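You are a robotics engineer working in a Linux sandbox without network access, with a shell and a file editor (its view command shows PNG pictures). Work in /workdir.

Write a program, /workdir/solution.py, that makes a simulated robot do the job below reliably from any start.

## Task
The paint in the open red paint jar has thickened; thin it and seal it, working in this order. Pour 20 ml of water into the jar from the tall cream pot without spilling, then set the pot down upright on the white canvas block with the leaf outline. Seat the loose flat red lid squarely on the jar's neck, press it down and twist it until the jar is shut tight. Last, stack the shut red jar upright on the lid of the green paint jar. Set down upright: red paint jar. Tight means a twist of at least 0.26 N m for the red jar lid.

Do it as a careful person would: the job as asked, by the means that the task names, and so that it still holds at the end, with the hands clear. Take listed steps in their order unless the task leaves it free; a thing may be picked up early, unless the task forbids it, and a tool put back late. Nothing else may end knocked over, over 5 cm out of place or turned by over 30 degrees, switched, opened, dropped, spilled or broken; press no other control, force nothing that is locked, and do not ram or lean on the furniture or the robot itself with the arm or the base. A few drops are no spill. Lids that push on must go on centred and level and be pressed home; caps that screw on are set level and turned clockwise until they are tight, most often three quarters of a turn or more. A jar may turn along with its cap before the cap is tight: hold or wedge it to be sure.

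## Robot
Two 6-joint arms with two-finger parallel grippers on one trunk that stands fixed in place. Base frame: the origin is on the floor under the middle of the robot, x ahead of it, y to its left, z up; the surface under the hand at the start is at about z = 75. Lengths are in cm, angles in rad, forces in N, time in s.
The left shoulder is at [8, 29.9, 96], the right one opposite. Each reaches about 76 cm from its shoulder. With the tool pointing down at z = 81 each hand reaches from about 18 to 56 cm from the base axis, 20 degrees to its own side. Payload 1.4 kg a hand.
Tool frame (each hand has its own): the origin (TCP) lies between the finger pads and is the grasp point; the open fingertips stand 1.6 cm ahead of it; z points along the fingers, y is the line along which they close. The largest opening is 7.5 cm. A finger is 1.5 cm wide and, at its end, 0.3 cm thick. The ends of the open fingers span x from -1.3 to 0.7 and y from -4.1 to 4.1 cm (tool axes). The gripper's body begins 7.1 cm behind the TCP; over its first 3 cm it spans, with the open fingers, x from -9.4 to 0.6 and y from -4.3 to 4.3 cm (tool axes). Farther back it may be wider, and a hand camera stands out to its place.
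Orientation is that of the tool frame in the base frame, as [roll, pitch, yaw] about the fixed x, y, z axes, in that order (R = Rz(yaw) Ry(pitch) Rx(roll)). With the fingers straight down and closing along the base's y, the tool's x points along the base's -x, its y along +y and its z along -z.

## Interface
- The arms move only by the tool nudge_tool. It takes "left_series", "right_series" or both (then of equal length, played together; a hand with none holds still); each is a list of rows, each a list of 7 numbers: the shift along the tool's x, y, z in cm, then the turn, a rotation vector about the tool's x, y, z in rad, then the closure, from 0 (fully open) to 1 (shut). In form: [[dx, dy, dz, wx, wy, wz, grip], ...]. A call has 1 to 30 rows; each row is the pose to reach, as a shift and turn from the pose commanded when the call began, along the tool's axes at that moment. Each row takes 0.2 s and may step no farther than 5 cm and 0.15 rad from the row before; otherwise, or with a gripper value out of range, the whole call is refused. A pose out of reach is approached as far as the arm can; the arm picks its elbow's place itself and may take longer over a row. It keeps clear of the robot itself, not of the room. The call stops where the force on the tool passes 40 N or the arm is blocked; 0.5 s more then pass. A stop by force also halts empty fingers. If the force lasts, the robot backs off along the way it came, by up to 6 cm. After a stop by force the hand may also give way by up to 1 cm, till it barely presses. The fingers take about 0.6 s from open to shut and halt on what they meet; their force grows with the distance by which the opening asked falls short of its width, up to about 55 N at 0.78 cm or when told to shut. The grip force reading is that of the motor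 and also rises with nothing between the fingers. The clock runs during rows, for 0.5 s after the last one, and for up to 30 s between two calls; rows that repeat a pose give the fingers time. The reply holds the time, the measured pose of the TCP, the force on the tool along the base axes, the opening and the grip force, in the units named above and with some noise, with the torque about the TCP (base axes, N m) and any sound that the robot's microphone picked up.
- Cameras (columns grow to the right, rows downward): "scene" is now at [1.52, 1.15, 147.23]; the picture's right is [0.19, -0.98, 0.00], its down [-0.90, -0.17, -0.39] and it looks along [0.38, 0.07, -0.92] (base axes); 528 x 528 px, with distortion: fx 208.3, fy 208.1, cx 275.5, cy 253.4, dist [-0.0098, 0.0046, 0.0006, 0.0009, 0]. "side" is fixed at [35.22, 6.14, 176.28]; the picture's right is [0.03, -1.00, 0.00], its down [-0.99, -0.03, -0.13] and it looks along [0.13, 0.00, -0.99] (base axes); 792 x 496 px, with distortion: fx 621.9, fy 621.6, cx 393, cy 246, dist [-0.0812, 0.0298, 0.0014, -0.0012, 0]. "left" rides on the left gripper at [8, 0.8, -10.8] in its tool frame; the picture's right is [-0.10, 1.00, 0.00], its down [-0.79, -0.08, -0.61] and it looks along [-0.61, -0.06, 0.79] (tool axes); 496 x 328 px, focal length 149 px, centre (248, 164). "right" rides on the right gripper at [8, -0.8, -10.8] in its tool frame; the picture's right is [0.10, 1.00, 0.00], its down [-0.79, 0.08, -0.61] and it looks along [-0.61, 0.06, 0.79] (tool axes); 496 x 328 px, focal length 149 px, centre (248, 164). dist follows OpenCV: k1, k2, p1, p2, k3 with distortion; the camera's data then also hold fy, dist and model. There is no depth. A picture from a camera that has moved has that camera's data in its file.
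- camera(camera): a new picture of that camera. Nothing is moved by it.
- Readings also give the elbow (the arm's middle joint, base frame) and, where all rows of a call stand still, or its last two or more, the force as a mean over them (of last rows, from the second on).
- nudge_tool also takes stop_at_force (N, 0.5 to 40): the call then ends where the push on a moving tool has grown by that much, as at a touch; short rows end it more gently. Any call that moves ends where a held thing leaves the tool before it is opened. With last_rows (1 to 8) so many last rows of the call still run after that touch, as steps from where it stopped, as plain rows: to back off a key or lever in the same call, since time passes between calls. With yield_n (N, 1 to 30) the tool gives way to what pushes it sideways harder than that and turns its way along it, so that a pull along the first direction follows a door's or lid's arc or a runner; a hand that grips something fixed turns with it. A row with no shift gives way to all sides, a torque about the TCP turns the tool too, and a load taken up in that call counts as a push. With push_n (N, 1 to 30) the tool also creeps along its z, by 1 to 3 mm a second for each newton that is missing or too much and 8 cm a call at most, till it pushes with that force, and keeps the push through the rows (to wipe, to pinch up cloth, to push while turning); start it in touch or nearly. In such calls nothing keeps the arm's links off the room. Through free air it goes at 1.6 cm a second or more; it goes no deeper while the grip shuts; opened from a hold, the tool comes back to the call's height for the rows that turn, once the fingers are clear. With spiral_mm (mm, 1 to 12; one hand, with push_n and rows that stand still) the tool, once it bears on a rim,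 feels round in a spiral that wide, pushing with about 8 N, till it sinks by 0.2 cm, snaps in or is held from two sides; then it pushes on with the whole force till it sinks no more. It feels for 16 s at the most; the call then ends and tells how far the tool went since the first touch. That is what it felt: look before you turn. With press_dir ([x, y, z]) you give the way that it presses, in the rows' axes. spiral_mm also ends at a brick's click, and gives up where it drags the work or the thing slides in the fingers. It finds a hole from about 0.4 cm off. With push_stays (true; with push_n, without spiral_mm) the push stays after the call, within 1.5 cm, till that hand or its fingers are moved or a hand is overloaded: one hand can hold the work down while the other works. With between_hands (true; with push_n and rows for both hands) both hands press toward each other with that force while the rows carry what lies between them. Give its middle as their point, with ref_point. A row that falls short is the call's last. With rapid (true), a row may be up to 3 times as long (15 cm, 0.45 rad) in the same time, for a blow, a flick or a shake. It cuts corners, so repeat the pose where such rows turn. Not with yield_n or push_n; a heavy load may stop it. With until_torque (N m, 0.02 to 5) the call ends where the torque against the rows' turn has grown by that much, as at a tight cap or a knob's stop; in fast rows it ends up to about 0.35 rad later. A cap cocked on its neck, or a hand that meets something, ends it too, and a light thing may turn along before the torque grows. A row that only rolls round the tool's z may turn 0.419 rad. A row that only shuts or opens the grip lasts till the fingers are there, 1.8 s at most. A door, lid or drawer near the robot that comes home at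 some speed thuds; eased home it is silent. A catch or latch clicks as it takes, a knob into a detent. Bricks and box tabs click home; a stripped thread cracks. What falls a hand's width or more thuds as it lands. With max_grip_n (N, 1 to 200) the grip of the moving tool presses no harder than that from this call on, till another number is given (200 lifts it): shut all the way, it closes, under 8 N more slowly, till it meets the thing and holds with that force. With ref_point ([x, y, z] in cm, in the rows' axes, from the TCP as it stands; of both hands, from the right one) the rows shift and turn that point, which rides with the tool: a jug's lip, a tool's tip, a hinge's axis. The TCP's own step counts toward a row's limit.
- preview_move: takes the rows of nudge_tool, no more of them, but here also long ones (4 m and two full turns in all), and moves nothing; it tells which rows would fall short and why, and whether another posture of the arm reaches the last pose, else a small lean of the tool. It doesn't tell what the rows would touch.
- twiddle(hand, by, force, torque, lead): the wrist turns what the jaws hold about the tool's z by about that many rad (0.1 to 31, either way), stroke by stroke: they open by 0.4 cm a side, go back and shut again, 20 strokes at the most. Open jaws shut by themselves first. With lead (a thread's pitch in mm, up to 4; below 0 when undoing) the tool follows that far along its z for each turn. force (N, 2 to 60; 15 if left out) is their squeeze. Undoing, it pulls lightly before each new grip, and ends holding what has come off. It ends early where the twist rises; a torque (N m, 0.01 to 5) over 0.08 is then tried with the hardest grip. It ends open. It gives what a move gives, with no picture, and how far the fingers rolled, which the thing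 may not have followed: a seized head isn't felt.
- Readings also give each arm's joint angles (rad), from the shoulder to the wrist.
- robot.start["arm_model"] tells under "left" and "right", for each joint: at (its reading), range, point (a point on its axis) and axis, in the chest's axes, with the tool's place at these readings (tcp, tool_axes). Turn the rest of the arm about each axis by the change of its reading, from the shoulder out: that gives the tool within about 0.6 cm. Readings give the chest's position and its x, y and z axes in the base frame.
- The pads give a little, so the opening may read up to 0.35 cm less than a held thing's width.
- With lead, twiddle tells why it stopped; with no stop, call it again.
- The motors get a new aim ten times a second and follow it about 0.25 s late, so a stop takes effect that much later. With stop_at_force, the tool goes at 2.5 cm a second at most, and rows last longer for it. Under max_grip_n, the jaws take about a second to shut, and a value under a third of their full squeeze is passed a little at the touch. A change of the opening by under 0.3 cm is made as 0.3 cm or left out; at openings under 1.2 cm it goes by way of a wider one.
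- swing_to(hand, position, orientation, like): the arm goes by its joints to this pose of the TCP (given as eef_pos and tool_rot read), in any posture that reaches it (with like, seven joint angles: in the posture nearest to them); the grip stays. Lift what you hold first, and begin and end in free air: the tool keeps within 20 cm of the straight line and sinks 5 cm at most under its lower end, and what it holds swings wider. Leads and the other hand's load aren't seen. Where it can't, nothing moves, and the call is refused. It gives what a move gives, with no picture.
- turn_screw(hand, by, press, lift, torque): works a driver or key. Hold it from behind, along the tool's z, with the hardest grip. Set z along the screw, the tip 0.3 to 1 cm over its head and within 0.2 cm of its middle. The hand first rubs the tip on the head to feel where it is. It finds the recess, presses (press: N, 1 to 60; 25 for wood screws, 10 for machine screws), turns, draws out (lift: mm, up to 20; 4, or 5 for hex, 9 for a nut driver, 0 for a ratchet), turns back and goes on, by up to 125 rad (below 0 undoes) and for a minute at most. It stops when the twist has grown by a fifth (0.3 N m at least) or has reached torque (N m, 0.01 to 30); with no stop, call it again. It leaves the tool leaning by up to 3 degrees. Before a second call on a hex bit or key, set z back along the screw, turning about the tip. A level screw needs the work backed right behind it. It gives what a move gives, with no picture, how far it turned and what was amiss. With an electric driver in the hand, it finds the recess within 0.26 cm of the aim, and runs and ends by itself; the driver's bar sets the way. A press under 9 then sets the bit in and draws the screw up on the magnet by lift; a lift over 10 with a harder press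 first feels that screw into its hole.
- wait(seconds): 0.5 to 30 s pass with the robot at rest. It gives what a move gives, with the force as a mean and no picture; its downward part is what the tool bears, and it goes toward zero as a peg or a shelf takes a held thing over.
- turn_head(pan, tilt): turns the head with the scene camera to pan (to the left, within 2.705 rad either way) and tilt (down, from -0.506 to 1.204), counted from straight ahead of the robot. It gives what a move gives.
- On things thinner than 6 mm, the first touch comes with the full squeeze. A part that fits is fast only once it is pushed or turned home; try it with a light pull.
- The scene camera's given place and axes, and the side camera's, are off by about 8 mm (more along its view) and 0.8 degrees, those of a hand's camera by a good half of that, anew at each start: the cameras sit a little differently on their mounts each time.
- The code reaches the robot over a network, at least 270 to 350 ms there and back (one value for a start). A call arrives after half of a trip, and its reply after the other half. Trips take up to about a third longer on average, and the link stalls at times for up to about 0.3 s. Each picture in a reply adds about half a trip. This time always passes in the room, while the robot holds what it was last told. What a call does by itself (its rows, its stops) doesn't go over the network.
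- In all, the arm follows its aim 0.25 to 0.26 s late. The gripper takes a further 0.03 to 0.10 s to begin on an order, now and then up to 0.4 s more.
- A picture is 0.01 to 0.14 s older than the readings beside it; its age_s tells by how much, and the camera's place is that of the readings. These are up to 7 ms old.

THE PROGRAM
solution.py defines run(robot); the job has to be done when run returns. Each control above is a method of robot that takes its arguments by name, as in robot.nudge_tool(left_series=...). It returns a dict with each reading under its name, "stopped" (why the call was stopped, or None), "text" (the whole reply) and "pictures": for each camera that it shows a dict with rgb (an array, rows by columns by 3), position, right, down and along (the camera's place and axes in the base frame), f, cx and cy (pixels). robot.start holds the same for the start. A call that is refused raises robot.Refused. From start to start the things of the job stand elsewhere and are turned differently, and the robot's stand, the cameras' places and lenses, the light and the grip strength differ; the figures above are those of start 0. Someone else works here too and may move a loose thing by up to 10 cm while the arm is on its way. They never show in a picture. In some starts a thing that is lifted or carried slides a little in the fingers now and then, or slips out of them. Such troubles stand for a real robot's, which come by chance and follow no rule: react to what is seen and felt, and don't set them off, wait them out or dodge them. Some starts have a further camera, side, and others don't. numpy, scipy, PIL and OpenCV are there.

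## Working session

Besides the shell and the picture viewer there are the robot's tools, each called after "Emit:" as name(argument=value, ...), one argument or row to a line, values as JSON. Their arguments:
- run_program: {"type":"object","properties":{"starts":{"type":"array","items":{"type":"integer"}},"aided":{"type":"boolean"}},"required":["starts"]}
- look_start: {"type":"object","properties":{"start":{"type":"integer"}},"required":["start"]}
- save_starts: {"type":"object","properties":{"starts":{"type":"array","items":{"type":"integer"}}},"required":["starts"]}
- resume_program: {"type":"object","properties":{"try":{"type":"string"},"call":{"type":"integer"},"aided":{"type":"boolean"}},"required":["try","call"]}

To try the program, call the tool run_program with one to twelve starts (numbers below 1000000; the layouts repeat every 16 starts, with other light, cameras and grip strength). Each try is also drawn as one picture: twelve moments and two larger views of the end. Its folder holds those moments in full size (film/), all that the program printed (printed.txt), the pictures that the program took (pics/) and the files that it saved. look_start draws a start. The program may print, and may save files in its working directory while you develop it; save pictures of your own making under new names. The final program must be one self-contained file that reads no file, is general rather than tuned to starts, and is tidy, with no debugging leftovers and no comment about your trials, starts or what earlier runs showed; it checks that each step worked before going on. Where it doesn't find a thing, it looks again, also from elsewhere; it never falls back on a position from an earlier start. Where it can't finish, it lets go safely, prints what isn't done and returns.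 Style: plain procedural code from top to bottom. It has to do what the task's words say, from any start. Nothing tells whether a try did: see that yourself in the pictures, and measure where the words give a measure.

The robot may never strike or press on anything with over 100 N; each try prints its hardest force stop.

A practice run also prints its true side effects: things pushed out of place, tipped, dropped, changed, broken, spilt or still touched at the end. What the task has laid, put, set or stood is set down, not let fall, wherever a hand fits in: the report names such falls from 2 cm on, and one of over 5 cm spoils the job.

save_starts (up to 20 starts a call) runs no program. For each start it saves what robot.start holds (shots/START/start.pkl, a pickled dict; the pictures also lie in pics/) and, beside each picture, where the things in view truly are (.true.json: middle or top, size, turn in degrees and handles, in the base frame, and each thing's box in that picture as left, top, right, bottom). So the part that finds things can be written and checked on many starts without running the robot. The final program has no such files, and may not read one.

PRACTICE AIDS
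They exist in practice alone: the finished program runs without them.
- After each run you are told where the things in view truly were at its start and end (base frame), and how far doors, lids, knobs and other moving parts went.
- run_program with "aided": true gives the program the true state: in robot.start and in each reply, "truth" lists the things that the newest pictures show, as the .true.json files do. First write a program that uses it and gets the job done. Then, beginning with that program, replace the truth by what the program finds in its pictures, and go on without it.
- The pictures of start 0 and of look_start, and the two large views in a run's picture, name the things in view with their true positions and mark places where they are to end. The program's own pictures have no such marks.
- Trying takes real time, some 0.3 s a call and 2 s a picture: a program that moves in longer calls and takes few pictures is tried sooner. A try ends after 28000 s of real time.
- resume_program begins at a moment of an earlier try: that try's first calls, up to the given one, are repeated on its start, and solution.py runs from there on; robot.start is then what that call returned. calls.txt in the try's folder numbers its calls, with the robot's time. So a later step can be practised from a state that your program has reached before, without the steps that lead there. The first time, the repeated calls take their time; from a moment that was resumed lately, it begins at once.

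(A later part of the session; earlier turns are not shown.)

```bash
cd /workdir/dev; cat p1_arm.py p2_cam.py
```

```text
"""Thin the red paint with 20 ml of water, seal the jar and stack it on the green jar.

Lengths are in cm, angles in rad, volumes in ml.  A pose is [x, y, z, heading, pitch] of the
TCP in the base frame, with the jaws closing level and the pitch counted down from the level.
"""
from itertools import chain
from types import SimpleNamespace

import cv2
import numpy as np
from scipy import ndimage
from scipy.optimize import least_squares
from scipy.spatial.distance import cdist
from scipy.spatial.transform import Rotation

TABLE = 75.0
UP = np.array([0.0, 0.0, 1.0])
JOINTS = [0, 1, 3, 4, 5, 6]                 # the readings hold an unused third joint
FRICTION_LAG = np.array([0.004, 0.013, 0.009, 0.008, 0.0065, 0.005])
STIFFNESS = np.array([8000, 8000, 8000, 1000, 1000, 1000])      # N cm per rad
FULL_OPENING = 7.5
SQUEEZE = 0.75                              # a firm grip, yet no snapping shut that would flick a slipping thing over
HEADINGS = np.arange(-18, 18) * np.pi / 18

world = SimpleNamespace(head_error=np.zeros(6), body_margin=0.0, clutter=np.full((2, 2), 99.0), levels=[], poured=0.0, capped=False)


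class Trouble(Exception):
    """A step didn't go as it should."""


# ---------------------------------------------------------------- geometry

def turn(vector):
    return Rotation.from_rotvec(vector).as_matrix()


def turn_vector(matrix):
    return Rotation.from_matrix(matrix).as_rotvec()


def about(axis, angle):
    """Rotation matrices about the x, y or z axis (0, 1, 2), for one angle or many."""
    angle = np.asarray(angle, float)
    i, j = (axis + 1) % 3, (axis + 2) % 3
    matrix = np.zeros(angle.shape + (3, 3))
    matrix[..., axis, axis] = 1
    matrix[..., i, i] = matrix[..., j, j] = np.cos(angle)
    matrix[..., j, i] = np.sin(angle)
    matrix[..., i, j] = -np.sin(angle)
    return matrix


def tool_axes(heading, pitch):
    """The tool pointing to `heading`, `pitch` below the level, with the jaws closing level."""
    return about(2, heading) @ about(1, np.pi / 2 + np.asarray(pitch))


def level_way(heading):
    heading = np.asarray(heading, float)
    return np.stack([np.cos(heading), np.sin(heading), 0 * heading], -1)


def heading_of(vector):
    return np.arctan2(vector[..., 1], vector[..., 0])


def wrapped(angle):
    return (angle + np.pi) % (2 * np.pi) - np.pi


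def length(vector):
    return np.linalg.norm(vector, axis=-1)


def at_height(place, z):
    return np.array([place[0], place[1], z], float)


def choices(*options):
    """Every combination of the options, as flat arrays."""
    return [grid.ravel() for grid in np.meshgrid(*options)]


def poses_at(position, heading, pitch):
    """An array of poses from positions, headings and pitches that broadcast together."""
    return np.stack(np.broadcast_arrays(*np.moveaxis(position, -1, 0), heading, pitch), -1)


def moved(poses, up=0.0, back=0.0):
    """Poses raised by `up` and drawn back along the fingers by `back`."""
    position = poses[..., :3] + up * UP - back * tool_axes(poses[..., 3], poses[..., 4])[..., 2]
    return poses_at(position, poses[..., 3], poses[..., 4])


# ---------------------------------------------------------------- the arms

def make_arm(name, start):
    """Link lengths, state and (so far zero) corrections of one arm."""
    model = start["arm_model"][name]
    points, at = np.array(model["point"]), np.array(model["at"])
    axes, tcp = np.array(model["tool_axes"]).T, np.array(model["tcp"])
    wrist = points[6] + axes[:, 2] * ((points[5] - points[6]) @ axes[:, 2])
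    forearm = points[4] - points[3]
    sign = model["axis"][0][2]
    arm = SimpleNamespace(
        name=name, sign=sign, limits=np.array(model["range"])[JOINTS].T,
        base=at_height(points[0], 0) + start["chest position"], shoulder=length((points[1] - points[0])[:2]),
        upper=length(points[3] - points[1]), fore=length(forearm), link=length(wrist - points[4]),
        bend=at[1] + at[3] - np.arctan2(forearm @ level_way(sign * at[0]), forearm[2]),
        tip=axes.T @ (tcp - wrist), offsets=np.zeros(6), sag=0.0, droop=np.zeros(6), weight=0.0, closure=0.0, load=None)
    read_arm(arm, start)
    arm.aim = arm.joints
    picture = start["pictures"][name]
    position, axes = forward(arm, arm.joints, true=False)
    arm.read_mount = arm.mount = (axes.T @ (picture["position"] - position), axes.T @ camera_axes(picture))
    return arm


def read_arm(arm, reply):
    axes = Rotation.from_euler("xyz", reply[arm.name + "_tool_rot"]).as_matrix()
    arm.joints = inverse(arm, np.array(reply[arm.name + "_eef_pos"]), axes, true=False)[0]
    arm.opening = reply[arm.name + "_gripper_width"]
    arm.force = np.array(reply[arm.name + "_ft_force"])
    arm.torque = np.array(reply[arm.name + "_ft_torque"])


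def skeleton(arm, joints, true=True):
    """Elbow, forearm's end, wrist, TCP and tool axes for joint readings (one set or many)."""
    q = np.moveaxis(joints + arm.offsets * true, -1, 0)
    out = level_way(arm.sign * q[0])
    elbow, forearm_end, wrist = [
        size * (np.sin(angle)[..., None] * out + np.cos(angle)[..., None] * UP)
        for size, angle in ((arm.upper, q[1]), (arm.fore, q[1] + q[2] - arm.bend), (arm.link, q[1] + q[2] + q[3]))]
    elbow = elbow + arm.base + arm.shoulder * out + arm.sag * true * UP
    forearm_end = forearm_end + elbow
    wrist = wrist + forearm_end
    axes = (about(2, arm.sign * q[0]) @ about(1, q[1] + q[2] + q[3])
            @ about(0, arm.sign * (q[4] - np.pi / 2)) @ about(2, arm.sign * q[5]))
    return elbow, forearm_end, wrist, wrist + axes @ arm.tip, axes


def forward(arm, joints, true=True):
    return skeleton(arm, joints, true)[3:]


def pose_of(arm):
    position, axes = forward(arm, arm.joints)
    heading = heading_of(axes[:, 1]) - np.pi / 2
    return np.r_[position, heading, np.arctan2(-axes[2, 2], axes[:, 2] @ level_way(heading))]


def inverse(arm, position, axes, true=True):
    """Joint readings for poses (one or many), and how far (rad) they stay from the joints' ends."""
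    wrist = position - axes @ arm.tip - arm.base - arm.sag * true * UP
    yaw = heading_of(wrist)
    local = about(2, -yaw) @ axes
    pitch = np.arctan2(local[..., 0, 2], local[..., 2, 2]) % (2 * np.pi)
    out = length(wrist[..., :2]) - arm.shoulder - arm.link * np.sin(pitch)
    up = wrist[..., 2] - arm.link * np.cos(pitch)
    cosine = (out ** 2 + up ** 2 - arm.upper ** 2 - arm.fore ** 2) / (2 * arm.upper * arm.fore)
    fold = np.arccos(np.clip(cosine, -1, 1))
    lean = np.arctan2(out, up) - np.arctan2(arm.fore * np.sin(fold), arm.upper + arm.fore * np.cos(fold))
    joints = np.stack([arm.sign * yaw, lean, fold + arm.bend, pitch - lean - fold - arm.bend,
                       np.pi / 2 - arm.sign * np.arcsin(np.clip(local[..., 1, 2], -1, 1)),
                       arm.sign * np.arctan2(local[..., 1, 0], local[..., 1, 1])], -1) - arm.offsets * true
    room = np.minimum(joints - arm.limits[0], arm.limits[1] - joints).min(-1)
    return joints, np.minimum(room, np.where(cosine < 1, fold - 0.15, -1))


def joints_for(arm, poses):
    return inverse(arm, poses[..., :3], tool_axes(poses[..., 3], poses[..., 4]))


# ---------------------------------------------------------------- moving

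def note(reply):
    """Take in a reply's readings, and mind a thing that has left a hand."""
    for arm in world.arms:
        read_arm(arm, reply)
    for arm in world.arms:
        if arm.load and arm.opening < arm.load.width - SQUEEZE + 0.2:
            name, arm.load, arm.weight = arm.load.thing.name, None, 0.0
            raise Trouble(f"the {name} slipped from the {arm.name} hand")


def pause(seconds=0.5):
    note(world.robot.wait(seconds=seconds))


def droop(arm, joints):
    """How far the joints must be aimed beyond a posture to bear the weight in the hand."""
    heights = forward(arm, joints + np.r_[np.zeros((1, 6)), 1e-4 * np.eye(6)])[0][:, 2]
    return arm.weight * (heights[1:] - heights[0]) / 1e-4 / STIFFNESS


def steps_between(arm, path):
    """The shift and the turn of the tool between consecutive joint readings."""
    position, axes = forward(arm, path, true=False)
    return length(np.diff(position, axis=0)), length(turn_vector(axes[1:] @ axes[:-1].transpose(0, 2, 1)))


def resampled(path, way, marks):
    return np.stack([np.interp(marks, way, column) for column in np.transpose(path)], -1)


def aims_for(arm, path, slack):
    """Aims that lead each joint along a path by its friction lag, its droop and, unless `slack`, other strain."""
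    strain = arm.aim - arm.joints - arm.droop
    lag = np.clip(strain, -FRICTION_LAG, FRICTION_LAG)
    strain = np.clip(strain - lag, -120 / STIFFNESS, 120 / STIFFNESS)
    aims = [arm.aim]
    for before, joints in zip([arm.joints, *path], path):
        strain = strain - slack * np.clip(strain, -0.01, 0.01)
        lag = np.clip(lag + 4 * (joints - before), -FRICTION_LAG, FRICTION_LAG)
        arm.droop = arm.droop + np.clip(droop(arm, joints) - arm.droop, -0.02, 0.02)
        aims.append(np.clip(joints + lag + strain + arm.droop, *arm.limits))
    shift, swing = steps_between(arm, np.array(aims))
    way = np.r_[0, np.cumsum(1 + np.floor(np.maximum(shift / 4.7, swing / 0.145)))]
    return resampled(aims, way, np.arange(1, way[-1] + 1))


def follow(arm, path, slack=False):
    """Run through joint readings, one a row."""
    aims = aims_for(arm, path, slack)
    for first in range(0, len(aims), 30):
        position, axes = forward(arm, arm.aim, true=False)
        there, turned = forward(arm, aims[first:first + 30], true=False)
        rows = np.c_[(there - position) @ axes, turn_vector(axes.T @ turned), np.full(len(there), arm.closure)]
        reply = world.robot.nudge_tool(**{arm.name + "_series": rows.tolist()})
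        read_arm(arm, reply)
        short = "out of reach" in reply["text"]
        arm.aim = arm.joints + arm.droop * short if reply["stopped"] or short else aims[first:first + 30][-1]
        note(reply)
        if short:
            world.body_margin += 0.7
        if reply["stopped"] or short:
            raise Trouble(f"the {arm.name} arm " + (reply["stopped"] or "fell short"))


def timed(arm, path, speed):
    """Resample a joint path into rows of about `speed` cm a second, easing in and out."""
    shift, swing = steps_between(arm, path)
    way = np.r_[0, np.cumsum(np.maximum(shift, 30 * swing) + 1e-6)]
    count = int(np.ceil(way[-1] / (0.2 * speed)))
    paces = np.ones(1) if count == 1 else np.minimum(np.minimum(np.arange(1, count + 3), np.arange(count + 2, 0, -1)), 3)
    return resampled(path, way, way[-1] * np.cumsum(paces) / paces.sum())


def route(arm, poses):
    """Poses every 2 cm or so through waypoints, swinging about the shoulder in between."""
    poses = np.array(poses)
    bearing = heading_of(poses[:, :3] - arm.base)
    polar = np.c_[length(poses[:, :2] - arm.base[:2]), bearing, poses[:, 2], wrapped(poses[:, 3] - bearing), poses[:, 4]]
    counts = 2 + (length(np.diff(polar, axis=0) * (1, 40, 1, 15, 15)) / 2).astype(int)
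    pieces = [np.linspace(a, b, count)[1:] for a, b, count in zip(polar, polar[1:], counts)]
    reach, bearing, z, heading, pitch = np.concatenate([polar[:1], *pieces]).T
    return np.c_[arm.base[:2] + reach[:, None] * level_way(bearing)[:, :2], z, heading + bearing, pitch]


def glide(arm, *poses, speed=8.0, slack=False):
    """Move through the poses."""
    path, room = joints_for(arm, route(arm, [pose_of(arm), *poses]))
    if room[1:].min() < -0.03:
        raise Trouble(f"the {arm.name} hand can't reach {np.round(poses[-1][:3], 1)}")
    path[0] = arm.joints
    follow(arm, timed(arm, path, speed), slack)


def miss_of(arm, pose):
    """How far the hand is from a pose, counting 0.1 rad as 1 cm."""
    position, axes = forward(arm, arm.joints)
    return max(length(position - pose[:3]), 10 * length(turn_vector(axes @ tool_axes(*pose[3:]).T)))


def settle(arm, pose, within=0.15, tries=4):
    """Creep onto a nearby pose against the joints' friction.  Returns the miss that is left."""
    for _ in range(tries):
        if within < miss_of(arm, pose) < 2.0:
            glide(arm, pose, speed=5.0)
    return miss_of(arm, pose)


def bear(arm, weight, slack=True):
    """Make the hand, where it is, bear a weight in N; with a negative one it presses down."""
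    arm.weight = weight
    follow(arm, [arm.joints] * (3 + int(abs(droop(arm, arm.joints) - arm.droop).max() / 0.02)), slack)


def set_jaws(arm, opening):
    arm.closure = float(np.clip(1 - opening / FULL_OPENING, 0, 1))
    note(world.robot.nudge_tool(**{arm.name + "_series": [[0, 0, 0, 0, 0, 0, arm.closure]]}))


def grip(arm, width):
    """Close the jaws on something of that width.  Returns whether they have it."""
    set_jaws(arm, width - SQUEEZE)
    return 0.2 - SQUEEZE < arm.opening - width < 0.3


# ---------------------------------------------------------------- cameras

def camera_axes(picture):
    return Rotation.from_matrix(np.stack([picture["right"], picture["down"], picture["along"]], 1)).as_matrix()


def make_view(camera, picture):
    """A picture with its lens and its camera's pose, as given and as corrected."""
    view = SimpleNamespace(
        camera=camera, rgb=np.ascontiguousarray(picture["rgb"]), given=(np.array(picture["position"]), camera_axes(picture)),
        focal=np.array([picture["f"], picture.get("fy", picture["f"])]), middle=np.array([picture["cx"], picture["cy"]]) - 0.5,
        dist=np.array(picture.get("dist", np.zeros(5)), float), arm=getattr(world, camera, None))
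    if view.arm:
        axes = view.given[1] @ view.arm.read_mount[1].T
        view.joints = inverse(view.arm, view.given[0] - axes @ view.arm.read_mount[0], axes, true=False)[0]
    place_view(view)
    return view


def place_view(view):
    if view.arm:
        position, axes = forward(view.arm, view.joints)
        view.position, view.axes = position + axes @ view.arm.mount[0], axes @ view.arm.mount[1]
    else:
        view.position = view.given[0] + view.given[1] @ world.head_error[:3]
        view.axes = view.given[1] @ turn(world.head_error[3:])


def look(camera):
    return make_view(camera, world.robot.camera(camera=camera)["pictures"][camera])


def project(view, points):
    """Pixels of points in the base frame; those behind the camera land far outside the picture."""
    local = (points - view.position) @ view.axes
    depth = np.maximum(local[..., 2], 1e-3)
    x, y = np.clip(local[..., 0] / depth, -9, 9), np.clip(local[..., 1] / depth, -9, 9)
    k1, k2, p1, p2, k3 = view.dist
    r2 = x * x + y * y
    scale = 1 + r2 * (k1 + r2 * (k2 + r2 * k3))
    bent = np.stack([x * scale + 2 * p1 * x * y + p2 * (r2 + 2 * x * x),
                     y * scale + 2 * p2 * x * y + p1 * (r2 + 2 * y * y)], -1)
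    return np.where(local[..., 2:] > 0.5, bent * view.focal + view.middle, -1e4)


def sample(image, pixels):
    """Image values at a 2-D array of pixel places; zero outside the picture."""
    return cv2.remap(image, pixels.astype(np.float32), None, cv2.INTER_LINEAR)


def plane_grid(low, high, step, z):
    x, y = np.meshgrid(np.arange(low[0], high[0], step), np.arange(low[1], high[1], step), indexing="ij")
    return np.stack([x, y, np.full_like(x, z)], -1)


def tints(rgb):
    """Logarithms of red over green and of blue over green."""
    logs = np.log(rgb.astype(np.float32) + 8)
    return logs[..., 0] - logs[..., 1], logs[..., 2] - logs[..., 1]


def wood_mask(rgb):
    red, blue = tints(cv2.GaussianBlur(rgb, (0, 0), 1.2))
    return (red > 0.1) & (red < 0.62) & (blue < -0.33) & (blue < 0.1 - 1.1 * red)


# ---------------------------------------------------------------- self-calibration

def table_features(view):
    """Marks in the table's grain: places on the table, rays in the camera's axes, descriptors."""
    low, step = np.array([15.0, -55.0]), 0.14
    grid = plane_grid(low, (90, 55), step, TABLE)
    pixels = project(view, grid)
    grey = cv2.remap(cv2.cvtColor(view.rgb, cv2.COLOR_RGB2GRAY), pixels.astype(np.float32), None, cv2.INTER_CUBIC)
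    usable = cv2.erode(wood_mask(view.rgb).astype(np.uint8), np.ones((5, 5)), borderValue=0)
    usable = sample(usable, pixels) * (view.position[2] - TABLE > 0.35 * length(grid - view.position))
    marks, descriptors = cv2.SIFT_create(2000, contrastThreshold=0.012, edgeThreshold=20).detectAndCompute(grey, usable)
    places = low + step * (np.array([mark.pt[::-1] for mark in marks]).reshape(-1, 2) - 0.25)
    rays = (np.c_[places, np.full(len(places), TABLE)] - view.position) @ view.axes
    return places, rays / rays[:, 2:], descriptors


def match_features(first, second, reach):
    """Rays to the marks that two pictures share, or None."""
    if min(len(first[0]), len(second[0])) < 20:
        return None
    a, b = first[2], second[2]
    unlike = (a * a).sum(1)[:, None] + (b * b).sum(1) - 2 * a @ b.T
    unlike[cdist(first[0], second[0]) > reach] = 1e9
    best = np.argpartition(unlike, 1, axis=1)[:, :2]
    scores = np.take_along_axis(unlike, best, 1)
    i = np.flatnonzero((scores[:, 0] < 0.68 * scores[:, 1]) & (scores[:, 1] < 1e9))
    j = best[i, 0]
    if len(i) < 15:
        return None
    mapping, agree = cv2.findHomography(first[0][i], second[0][j], cv2.RANSAC, 0.25)
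    if mapping is None or agree.sum() < 15:
        return None
    keep = np.flatnonzero(agree)[:80]
    return first[1][i[keep]], second[1][j[keep]]


def transfer_error(first, second, rays, seen):
    """Pixel errors of table marks carried over from one camera pose to another."""
    ways = rays @ first.axes.T
    local = (first.position + ways * ((TABLE - first.position[2]) / ways[:, 2:]) - second.position) @ second.axes
    return (local[:, :2] / local[:, 2:] - seen[:, :2]) * second.focal


def apply_errors(errors, views):
    """Set both arms' joint offsets, sag and camera mounts, and each picture's play."""
    for arm, part in zip(world.arms, errors[:26].reshape(2, 13)):
        arm.offsets, arm.sag = part[:6], part[6]
        arm.mount = (arm.read_mount[0] + part[7:10], turn(part[10:]) @ arm.read_mount[1])
    for view, play in zip(views, errors[26:].reshape(-1, 6)):
        place_view(view)
        view.position, view.axes = view.position + play[:3], turn(play[3:]) @ view.axes


def fit_errors(views, pairs, errors):
    """Gauss-Newton fit of the errors that make the shared marks agree.  Returns them and the median miss."""
    spread = np.r_[([0.007, 0.008, 0.01, 0.05, 0.05, 0.06, 0.15, 0.5, 0.2, 0.7] + [0.006] * 3) * 2,
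                   ([0.07] * 3 + [0.003] * 3) * len(views)]
    for tolerance in (20, 8, 3, 1.2, 0.7, 0.7):
        poses = []
        for nudge in np.r_[np.eye(26, len(errors)) * 1e-5, np.zeros((1, len(errors)))]:
            apply_errors(errors + nudge, views)
            poses.append([(view.position, view.axes) for view in views])
        slopes = np.zeros((len(views), 6, len(errors)))
        for n, view in enumerate(views):
            slopes[n, :, :26] = np.array([np.r_[pose[n][0] - view.position, turn_vector(pose[n][1] @ view.axes.T)]
                                          for pose in poses[:26]]).T / 1e-5
            slopes[n, :, 26 + 6 * n:32 + 6 * n] = np.eye(6)
        normal, pull, misses = np.diag(spread ** -2), errors / spread ** 2, []
        for (i, j), (rays, seen) in pairs.items():
            miss = transfer_error(views[i], views[j], rays, seen)
            changes = [transfer_error(shifted(views[i], step[:6]), shifted(views[j], step[6:]), rays, seen) - miss
                       for step in np.eye(12) * 1e-5]
            slope = np.stack(changes, -1).reshape(-1, 12) / 1e-5
            weighted = slope.T / np.repeat(1 + (length(miss) / tolerance) ** 2, 2)
            both = np.r_[slopes[i], slopes[j]]
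            normal += both.T @ (weighted @ slope) @ both
            pull += both.T @ (weighted @ miss.ravel())
            misses.append(length(miss))
        errors = errors - np.linalg.solve(normal, pull)
    apply_errors(errors, views)
    return errors, np.median(np.concatenate(misses))


def shifted(view, step):
    return SimpleNamespace(position=view.position + step[:3], axes=turn(step[3:]) @ view.axes, focal=view.focal)


def calibrate(views):
    """Find where the hands and their cameras truly are from the table's grain.  Returns whether that worked."""
    errors = np.zeros(26 + 6 * len(views))
    apply_errors(errors, views)
    for reach in (9.0, 2.0):
        features = [table_features(view) for view in views]
        pairs = {(i, j): match_features(features[i], features[j], reach) for i in range(len(views)) for j in range(i)}
        pairs = {key: pair for key, pair in pairs.items() if pair}
        if not pairs:
            return False
        errors, miss = fit_errors(views, pairs, errors)
    links = [sum(n in key for key in pairs) for n in range(len(views))]
    print(f"calibration: {len(pairs)} pairs of pictures agree within {miss:.2f} px")
    good = miss < 1 and all(sum(view.arm is arm and count > 1 for view, count in zip(views, links)) >= 5 for arm in world.arms)
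    apply_errors(errors * good, views)
    return good
```

```bash
cd /workdir/dev; cat p3_find.py p4_plan.py
```

```text
# ---------------------------------------------------------------- finding things

def make_thing(name, radius, height, mix, rims, half=(0.0, 0.0), **holding):
    """`mix` weighs the colours that set the thing off; a rim is (radius, far height, near height, sign)."""
    return SimpleNamespace(name=name, radius=radius, height=height, mix=mix, rims=rims, half=half,
                           yaw=0.0, foot=None, doubts=[], **holding)


RING = [(2.55, 4.7, 4.7, 1), (2.25, 4.7, 4.7, -1)]
LID = make_thing("red lid", 2.55, 1.4, (1, -2, 1), [(2.55, 1.4, 0.0, 1)],
                 grip=1.95, opening=6.5, weight=0.2, pitches=(np.pi / 2, 1.3, 1.1), slant=np.pi / 2)
JAR = make_thing("red jar", 3.0, 6.0, (1, -2, 1), RING,
                 grip=3.2, opening=7.5, weight=1.8, pitches=(np.pi / 2, 1.3, 1.0, 0.8, 0.64), slant=np.pi / 2)
POT = make_thing("pot", 3.55, 10.0, (0, 0, 1), [(3.55, 10, 10, 1), (3.15, 10, 10, -1)],
                 grip=5.5, opening=7.5, weight=3.0, pitches=(0.55, 0.7, 0.85, 1.1, 1.35, np.pi / 2), slant=0.55)
GREEN = make_thing("green jar", 3.0, 6.3, (-1, 1.5, -0.5), [(2.55, 6.3, 4.9, 1)])
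CANVAS = make_thing("leaf canvas", 0.0, 1.6, (0, 0, 1), [(0.0, 1.6, 0.0, 1)], half=(9.0, 6.5))
THINGS = [LID, JAR, POT, GREEN, CANVAS]
AROUND = level_way(np.arange(48) * np.pi / 24)


def slopes_of(view, mix, blur=0.9):
    image = view.rgb.astype(np.float32) @ np.float32(mix)
    return np.stack([ndimage.gaussian_filter(image, blur, order=order) for order in ((0, 1), (1, 0))], -1)


def sample_finely(image, pixels):
    places = np.moveaxis(pixels, -1, 0)[::-1]
    return np.stack([ndimage.map_coordinates(plane, places, order=1) for plane in np.moveaxis(image, -1, 0)], -1)


def outline(radius, half, yaw):
    """Points along a circle, or else a rectangle, about the origin, and the outward direction at each."""
    if radius:
        return radius * AROUND, AROUND
    corners = np.array([(1, -1, 0), (1, 1, 0), (-1, 1, 0), (-1, -1, 0)]) * (*half, 0) @ about(2, yaw).T
    sides = [np.linspace(a, b, 14)[1:-1] for a, b in zip(corners, np.roll(corners, -1, 0))]
    return np.concatenate(sides), level_way(yaw + np.repeat(np.arange(4), 12) * np.pi / 2)


def rim_scores(view, slopes, thing, feet, yaw=0.0):
    """How well (up to 1) the picture's edges follow the rims of a thing standing at each of `feet`."""
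    middle, scores = feet.mean(0), []
    for radius, far, near, sign in thing.rims:
        rim, ways = outline(radius, thing.half, yaw)
        rim = rim + np.where(((view.position - middle - rim) * ways).sum(1) > 0, near, far)[:, None] * UP
        along = project(view, middle + rim + 0.01 * np.cross(UP, ways)) - project(view, middle + rim)
        outward = along[:, ::-1] * (-1, 1) / (length(along)[:, None] + 1e-9)
        rise = (sample_finely(slopes, project(view, feet[:, None] + rim)) * outward).sum(-1)
        scores.append(np.tanh(-sign * rise / 15).mean(1))
    return np.mean(scores, 0)


def locate(view, thing, guess, reach, yaw=0.0, screens=()):
    """The best place for a thing's foot near `guess`, and its score; `screens` are solids that hide a part of it."""
    slopes = slopes_of(view, thing.mix) * ~covered_by(view, screens, 0.15)[..., None]
    for span, step in ((reach, 0.12), (0.2, 0.02)):
        feet = plane_grid(guess - span, guess + span + step / 2, step, guess[2]).reshape(-1, 3)
        scores = rim_scores(view, slopes, thing, feet, yaw)
        guess = feet[scores.argmax()]
    return guess, scores.max()


def bare_side(view, foot):
    """The heading of the middle of the jar's side that has no label."""
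    wall = foot + JAR.radius * AROUND + np.array([2.1, 2.5, 2.9])[:, None, None] * UP
    coloured = np.clip((sample(np.subtract(*tints(view.rgb)), project(view, wall)).mean(0) - 0.52) / 0.2, -1, 1)
    rays = view.position - wall[0]
    facing = np.maximum((rays * AROUND).sum(1) / length(rays[:, :2]) - 0.3, 0)
    fits = np.where(AROUND @ AROUND.T > 0.09, 1, -1) @ (facing * coloured)
    return heading_of(np.exp(4 * (fits - fits.max())) @ AROUND)


def may_show_leaf(view, canvas):
    """False if a canvas isn't mostly blank, or plainly shows a round drawing where a leaf would be long and narrow."""
    local = plane_grid(1.4 - np.array(canvas.half), np.array(canvas.half) - 1.4, 0.1, canvas.height)
    rgb = sample(view.rgb, project(view, canvas.foot + local @ about(2, canvas.yaw).T))
    grey = rgb[..., 1].astype(np.float32)
    paper = ndimage.grey_closing(grey, 7)
    blank = ndimage.minimum_filter(paper, 9) > 0.7 * np.percentile(paper, 80)
    marks = local[blank & (grey < 0.96 * paper)]
    roundness = np.divide(*np.linalg.eigvalsh(np.cov(marks[:, :2].T))) if len(marks) > 100 else 0
    print(f"canvas wood {wood_mask(rgb).mean():.2f} blank {blank.mean():.2f} marks {len(marks)} round {roundness:.2f}")  #DEV
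    return wood_mask(rgb).mean() < 0.25 and (roundness < 0.62 or blank.mean() < 0.9)


# ---------------------------------------------------------------- keeping clear

CHART_CORNER, CHART_END, CELL = np.array([0.0, -80.0]), np.array([100.0, 80.0]), 1 / 3
CLUTTER_HEIGHT, ARM_MARGIN = 14.0, 1.0


def solid(foot, height, radius=0.0, half=(0.0, 0.0), yaw=0.0):
    """An upright box with rounded corners; without `half` sizes, a cylinder."""
    return SimpleNamespace(foot=np.array(foot, float), height=height, radius=radius, half=half, yaw=yaw)


def trunk():
    """The robot's beam, mast and shoulders, with the margin that its controller keeps."""
    margin = world.body_margin
    return [solid((4, 0, 81 - margin), 9.5 + 2 * margin, 2 + margin, half=(10, 42)), solid((0, 0, 0), 160, 6 + margin),
            solid((6, 30, 83), 18, 6.5 + margin), solid((6, -30, 83), 18, 6.5 + margin)]


def gap_to(body, points):
    """Signed distance of points from a solid."""
    local = (points - body.foot) @ about(2, body.yaw)
    aside = length(np.maximum(abs(local[..., :2]) - body.half, 0)) - body.radius
    over = abs(local[..., 2] - body.height / 2) - body.height / 2
    return np.hypot(np.maximum(aside, 0), np.maximum(over, 0)) + np.minimum(np.maximum(aside, over), 0)


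def hand_balls(arm, opening):
    """Balls [x, y, z, radius] in the tool frame that cover the fingers, the gripper's body and its camera."""
    balls = []
    for z, back, radius in ((1.3, -0.6, 0.3), (0, -1.1, 0.4), (-1.5, -2.4, 0.6), (-3, -3.9, 0.8), (-4.5, -5.4, 1.1), (-6.2, -7.8, 1.4)):
        balls += [(x, side * (opening / 2 + radius), z, radius)
                  for x in np.linspace(0.65 - radius, back, 2 + int(-back / 2)) for side in (1, -1)]
    balls += [(x, y, -8.6, 1.7) for x in (-8, -5.6, -3.2, -0.8) for y in (-3, 0, 3)]
    balls += [(-4.4, 0, z, 3.1) for z in (-11.5, -14.5, -17.5)] + [(x, 0, -12.3, 0.8) for x in (0, 2, 4, 6)]
    return np.array(balls + [(8.6, -0.8 * arm.sign, -12.1, 1.7)])


def load_balls(load):
    """Small balls [x, y, z, radius] in the tool frame along the wall of a round thing that is held."""
    thing = load.thing
    wall = np.array([(thing.radius - 0.3) * way + z * UP
                     for way in AROUND[::4] for z in np.linspace(0.3, thing.height - 0.3, 2 + int(thing.height / 3))])
    return np.c_[load.foot + wall @ tool_axes(0, load.pitch), np.full(len(wall), 0.3)]


def make_load(thing, pitch, grip):
    """A thing standing upright in a hand of that pitch, its foot (in the tool frame) `grip` under the TCP."""
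    return SimpleNamespace(thing=thing, pitch=pitch, foot=-grip * UP @ tool_axes(0, pitch), width=2 * thing.radius)


def arm_balls(arm, joints, opening, load=None):
    """Balls [x, y, z, radius] that cover the forearm, the hand and what it holds, for one posture or many."""
    elbow, forearm_end, wrist, position, axes = skeleton(arm, joints)
    balls = np.r_[hand_balls(arm, opening), load_balls(load)] if load else hand_balls(arm, opening)
    slope, out = joints[..., 1:4].sum(-1)[..., None], level_way(arm.sign * joints[..., 0])
    motor = wrist + 5.3 * (np.sin(slope) * UP - np.cos(slope) * out)
    links = [elbow + part * (forearm_end - elbow) for part in (0.2, 0.4, 0.6, 0.8, 1)] + [(forearm_end + motor) / 2, motor]
    centres = np.concatenate([np.stack(links, -2), position[..., None, :] + balls[:, :3] @ np.swapaxes(axes, -1, -2)], -2)
    radii = np.broadcast_to(np.r_[[4.5] * 5, 4, 3.7, balls[:, 3]], centres.shape[:-1])
    return np.concatenate([centres, radii[..., None]], -1)


def mate_of(arm):
    return world.left if arm is world.right else world.right


def mate_balls(arm):
    """The other arm's balls, with the margin that the robot's controller keeps."""
    mate = mate_of(arm)
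    return arm_balls(mate, mate.joints, mate.opening, mate.load) + (0, 0, 0, ARM_MARGIN)


def held(thing):
    """The arm that holds a thing, or None."""
    return next((arm for arm in world.arms if arm.load and arm.load.thing is thing), None)


def solids(*but):
    """The trunk and the things that stand about, except for those named."""
    return trunk() + [thing for thing in THINGS if thing.foot is not None and not held(thing) and thing not in but]


def map_value(chart, points):
    """Values of a chart of the table at points."""
    return ndimage.map_coordinates(chart, np.moveaxis((points[..., :2] - CHART_CORNER) / CELL, -1, 0), order=1, mode="nearest")


def clearance(balls, bodies, others=None):
    """The least gap (up to 4 cm) of each set of balls to the table, the clutter, the solids and other balls."""
    centres, radii = balls[..., :3], balls[..., 3]
    gaps = centres[..., 2] - TABLE + np.where(radii < 0.5, 2.0, 0.0)
    gaps = np.minimum(gaps, np.maximum(map_value(world.clutter, centres), centres[..., 2] - TABLE - CLUTTER_HEIGHT))
    for body in bodies:
        gaps = np.minimum(gaps, gap_to(body, centres))
    if others is not None:
        others = others.reshape(-1, 4)
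        gaps = np.minimum(gaps, (cdist(centres.reshape(-1, 3), others[:, :3]) - others[:, 3]).min(1).reshape(gaps.shape))
    return np.minimum((gaps - radii).min(-1), 4.0)


def merits(arm, sequences, bodies, opening, load=None, others=None):
    """A score up to 2 for each sequence of poses: negative where it is out of reach or too close to something."""
    joints, room = joints_for(arm, sequences)
    room = room.min(-1)
    scores = np.full(room.shape, -9.0)
    reached = room > 0.04
    if reached.any():
        gaps = clearance(arm_balls(arm, joints[reached], opening, load), bodies, others).min(-1)
        scores[reached] = np.where(gaps > 0.7, np.minimum(gaps, 3) / 3 + np.minimum(room[reached], 0.3) / 0.3, -9)
    return scores


def candidate_ways(arm, here, goal):
    """Waypoints to try between two poses: the direct way, higher ways and detours, then poses anywhere round the middle."""
    rises, detours = choices((0, 1.5, 3, 5, 7, 10, 14, 18), (0, -5, 5, -10, 10, -15, 15))
    aside = np.r_[level_way(heading_of(goal - here) + np.pi / 2), 0, 0]
    for n in np.argsort(rises * (4 if arm.load else 1) + 0.8 * abs(detours), kind="stable"):
        z = min(here[2], goal[2]) + rises[n]
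        ends = [moved(here, up=max(z - here[2], 0)), moved(goal, up=max(z - goal[2], 0))]
        direct = route(arm, ends)
        yield [ends[0], *[direct[int(part * len(direct))] + detours[n] * aside for part in (0.3, 0.7) if detours[n]], ends[1]]
    direct, random = route(arm, [here, goal]), np.random.default_rng(0)
    for spread in np.linspace(0.3, 1.5, 300):
        offset = spread * random.normal(size=5) * (8, 8, 5, 0.6, 0 if arm.load else 0.3)
        yield [moved(direct[random.integers(len(direct))] + offset, up=max(-2 * offset[2], 0))]


def find_way(arm, goal, others):
    """Waypoints of a way to a pose that is clear of things and of other balls, or None."""
    here, bodies, best, least = pose_of(arm), solids(), None, 1.2
    for vias in candidate_ways(arm, here, goal):
        poses = route(arm, [here, *vias, goal])
        path, room = joints_for(arm, poses)
        if room[1:].min() > min(0, room[0]) - 0.01 and not (arm.load and over_edge(poses)):
            gaps = clearance(arm_balls(arm, path, arm.opening, arm.load), bodies, others)
            steps = 0.4 * np.arange(len(gaps))
            wanted = np.minimum(np.minimum(gaps[0] + steps, gaps[-1] + steps[::-1]) - 0.5, 1.6 if arm.load else 2.0)
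            if (wanted - gaps).max() < least:
                best, least = [*vias, goal], (wanted - gaps).max()
            if least <= 0:
                break
    return best


def travel(arm, goal, speed=14.0):
    """Go to a pose by a clear way; with a load, rather round things than over them."""
    way = find_way(arm, goal, mate_balls(arm))
    if not way:
        raise Trouble(f"the {arm.name} hand has no clear way to {np.round(goal[:3], 1)}")
    glide(arm, *way, speed=speed)


def over_edge(poses):
    """Whether a way comes closer to the table's edge than its ends lie."""
    margins = map_value(world.table, poses)
    return margins.min() < min(margins[0], margins[-1], 5) - 1


def parking_pose(arm):
    return np.array([22, -44 * arm.sign, 98, -0.7 * arm.sign, 1.25])


def park(arm):
    if miss_of(arm, parking_pose(arm)) > 2:
        travel(arm, parking_pose(arm), speed=18)
```

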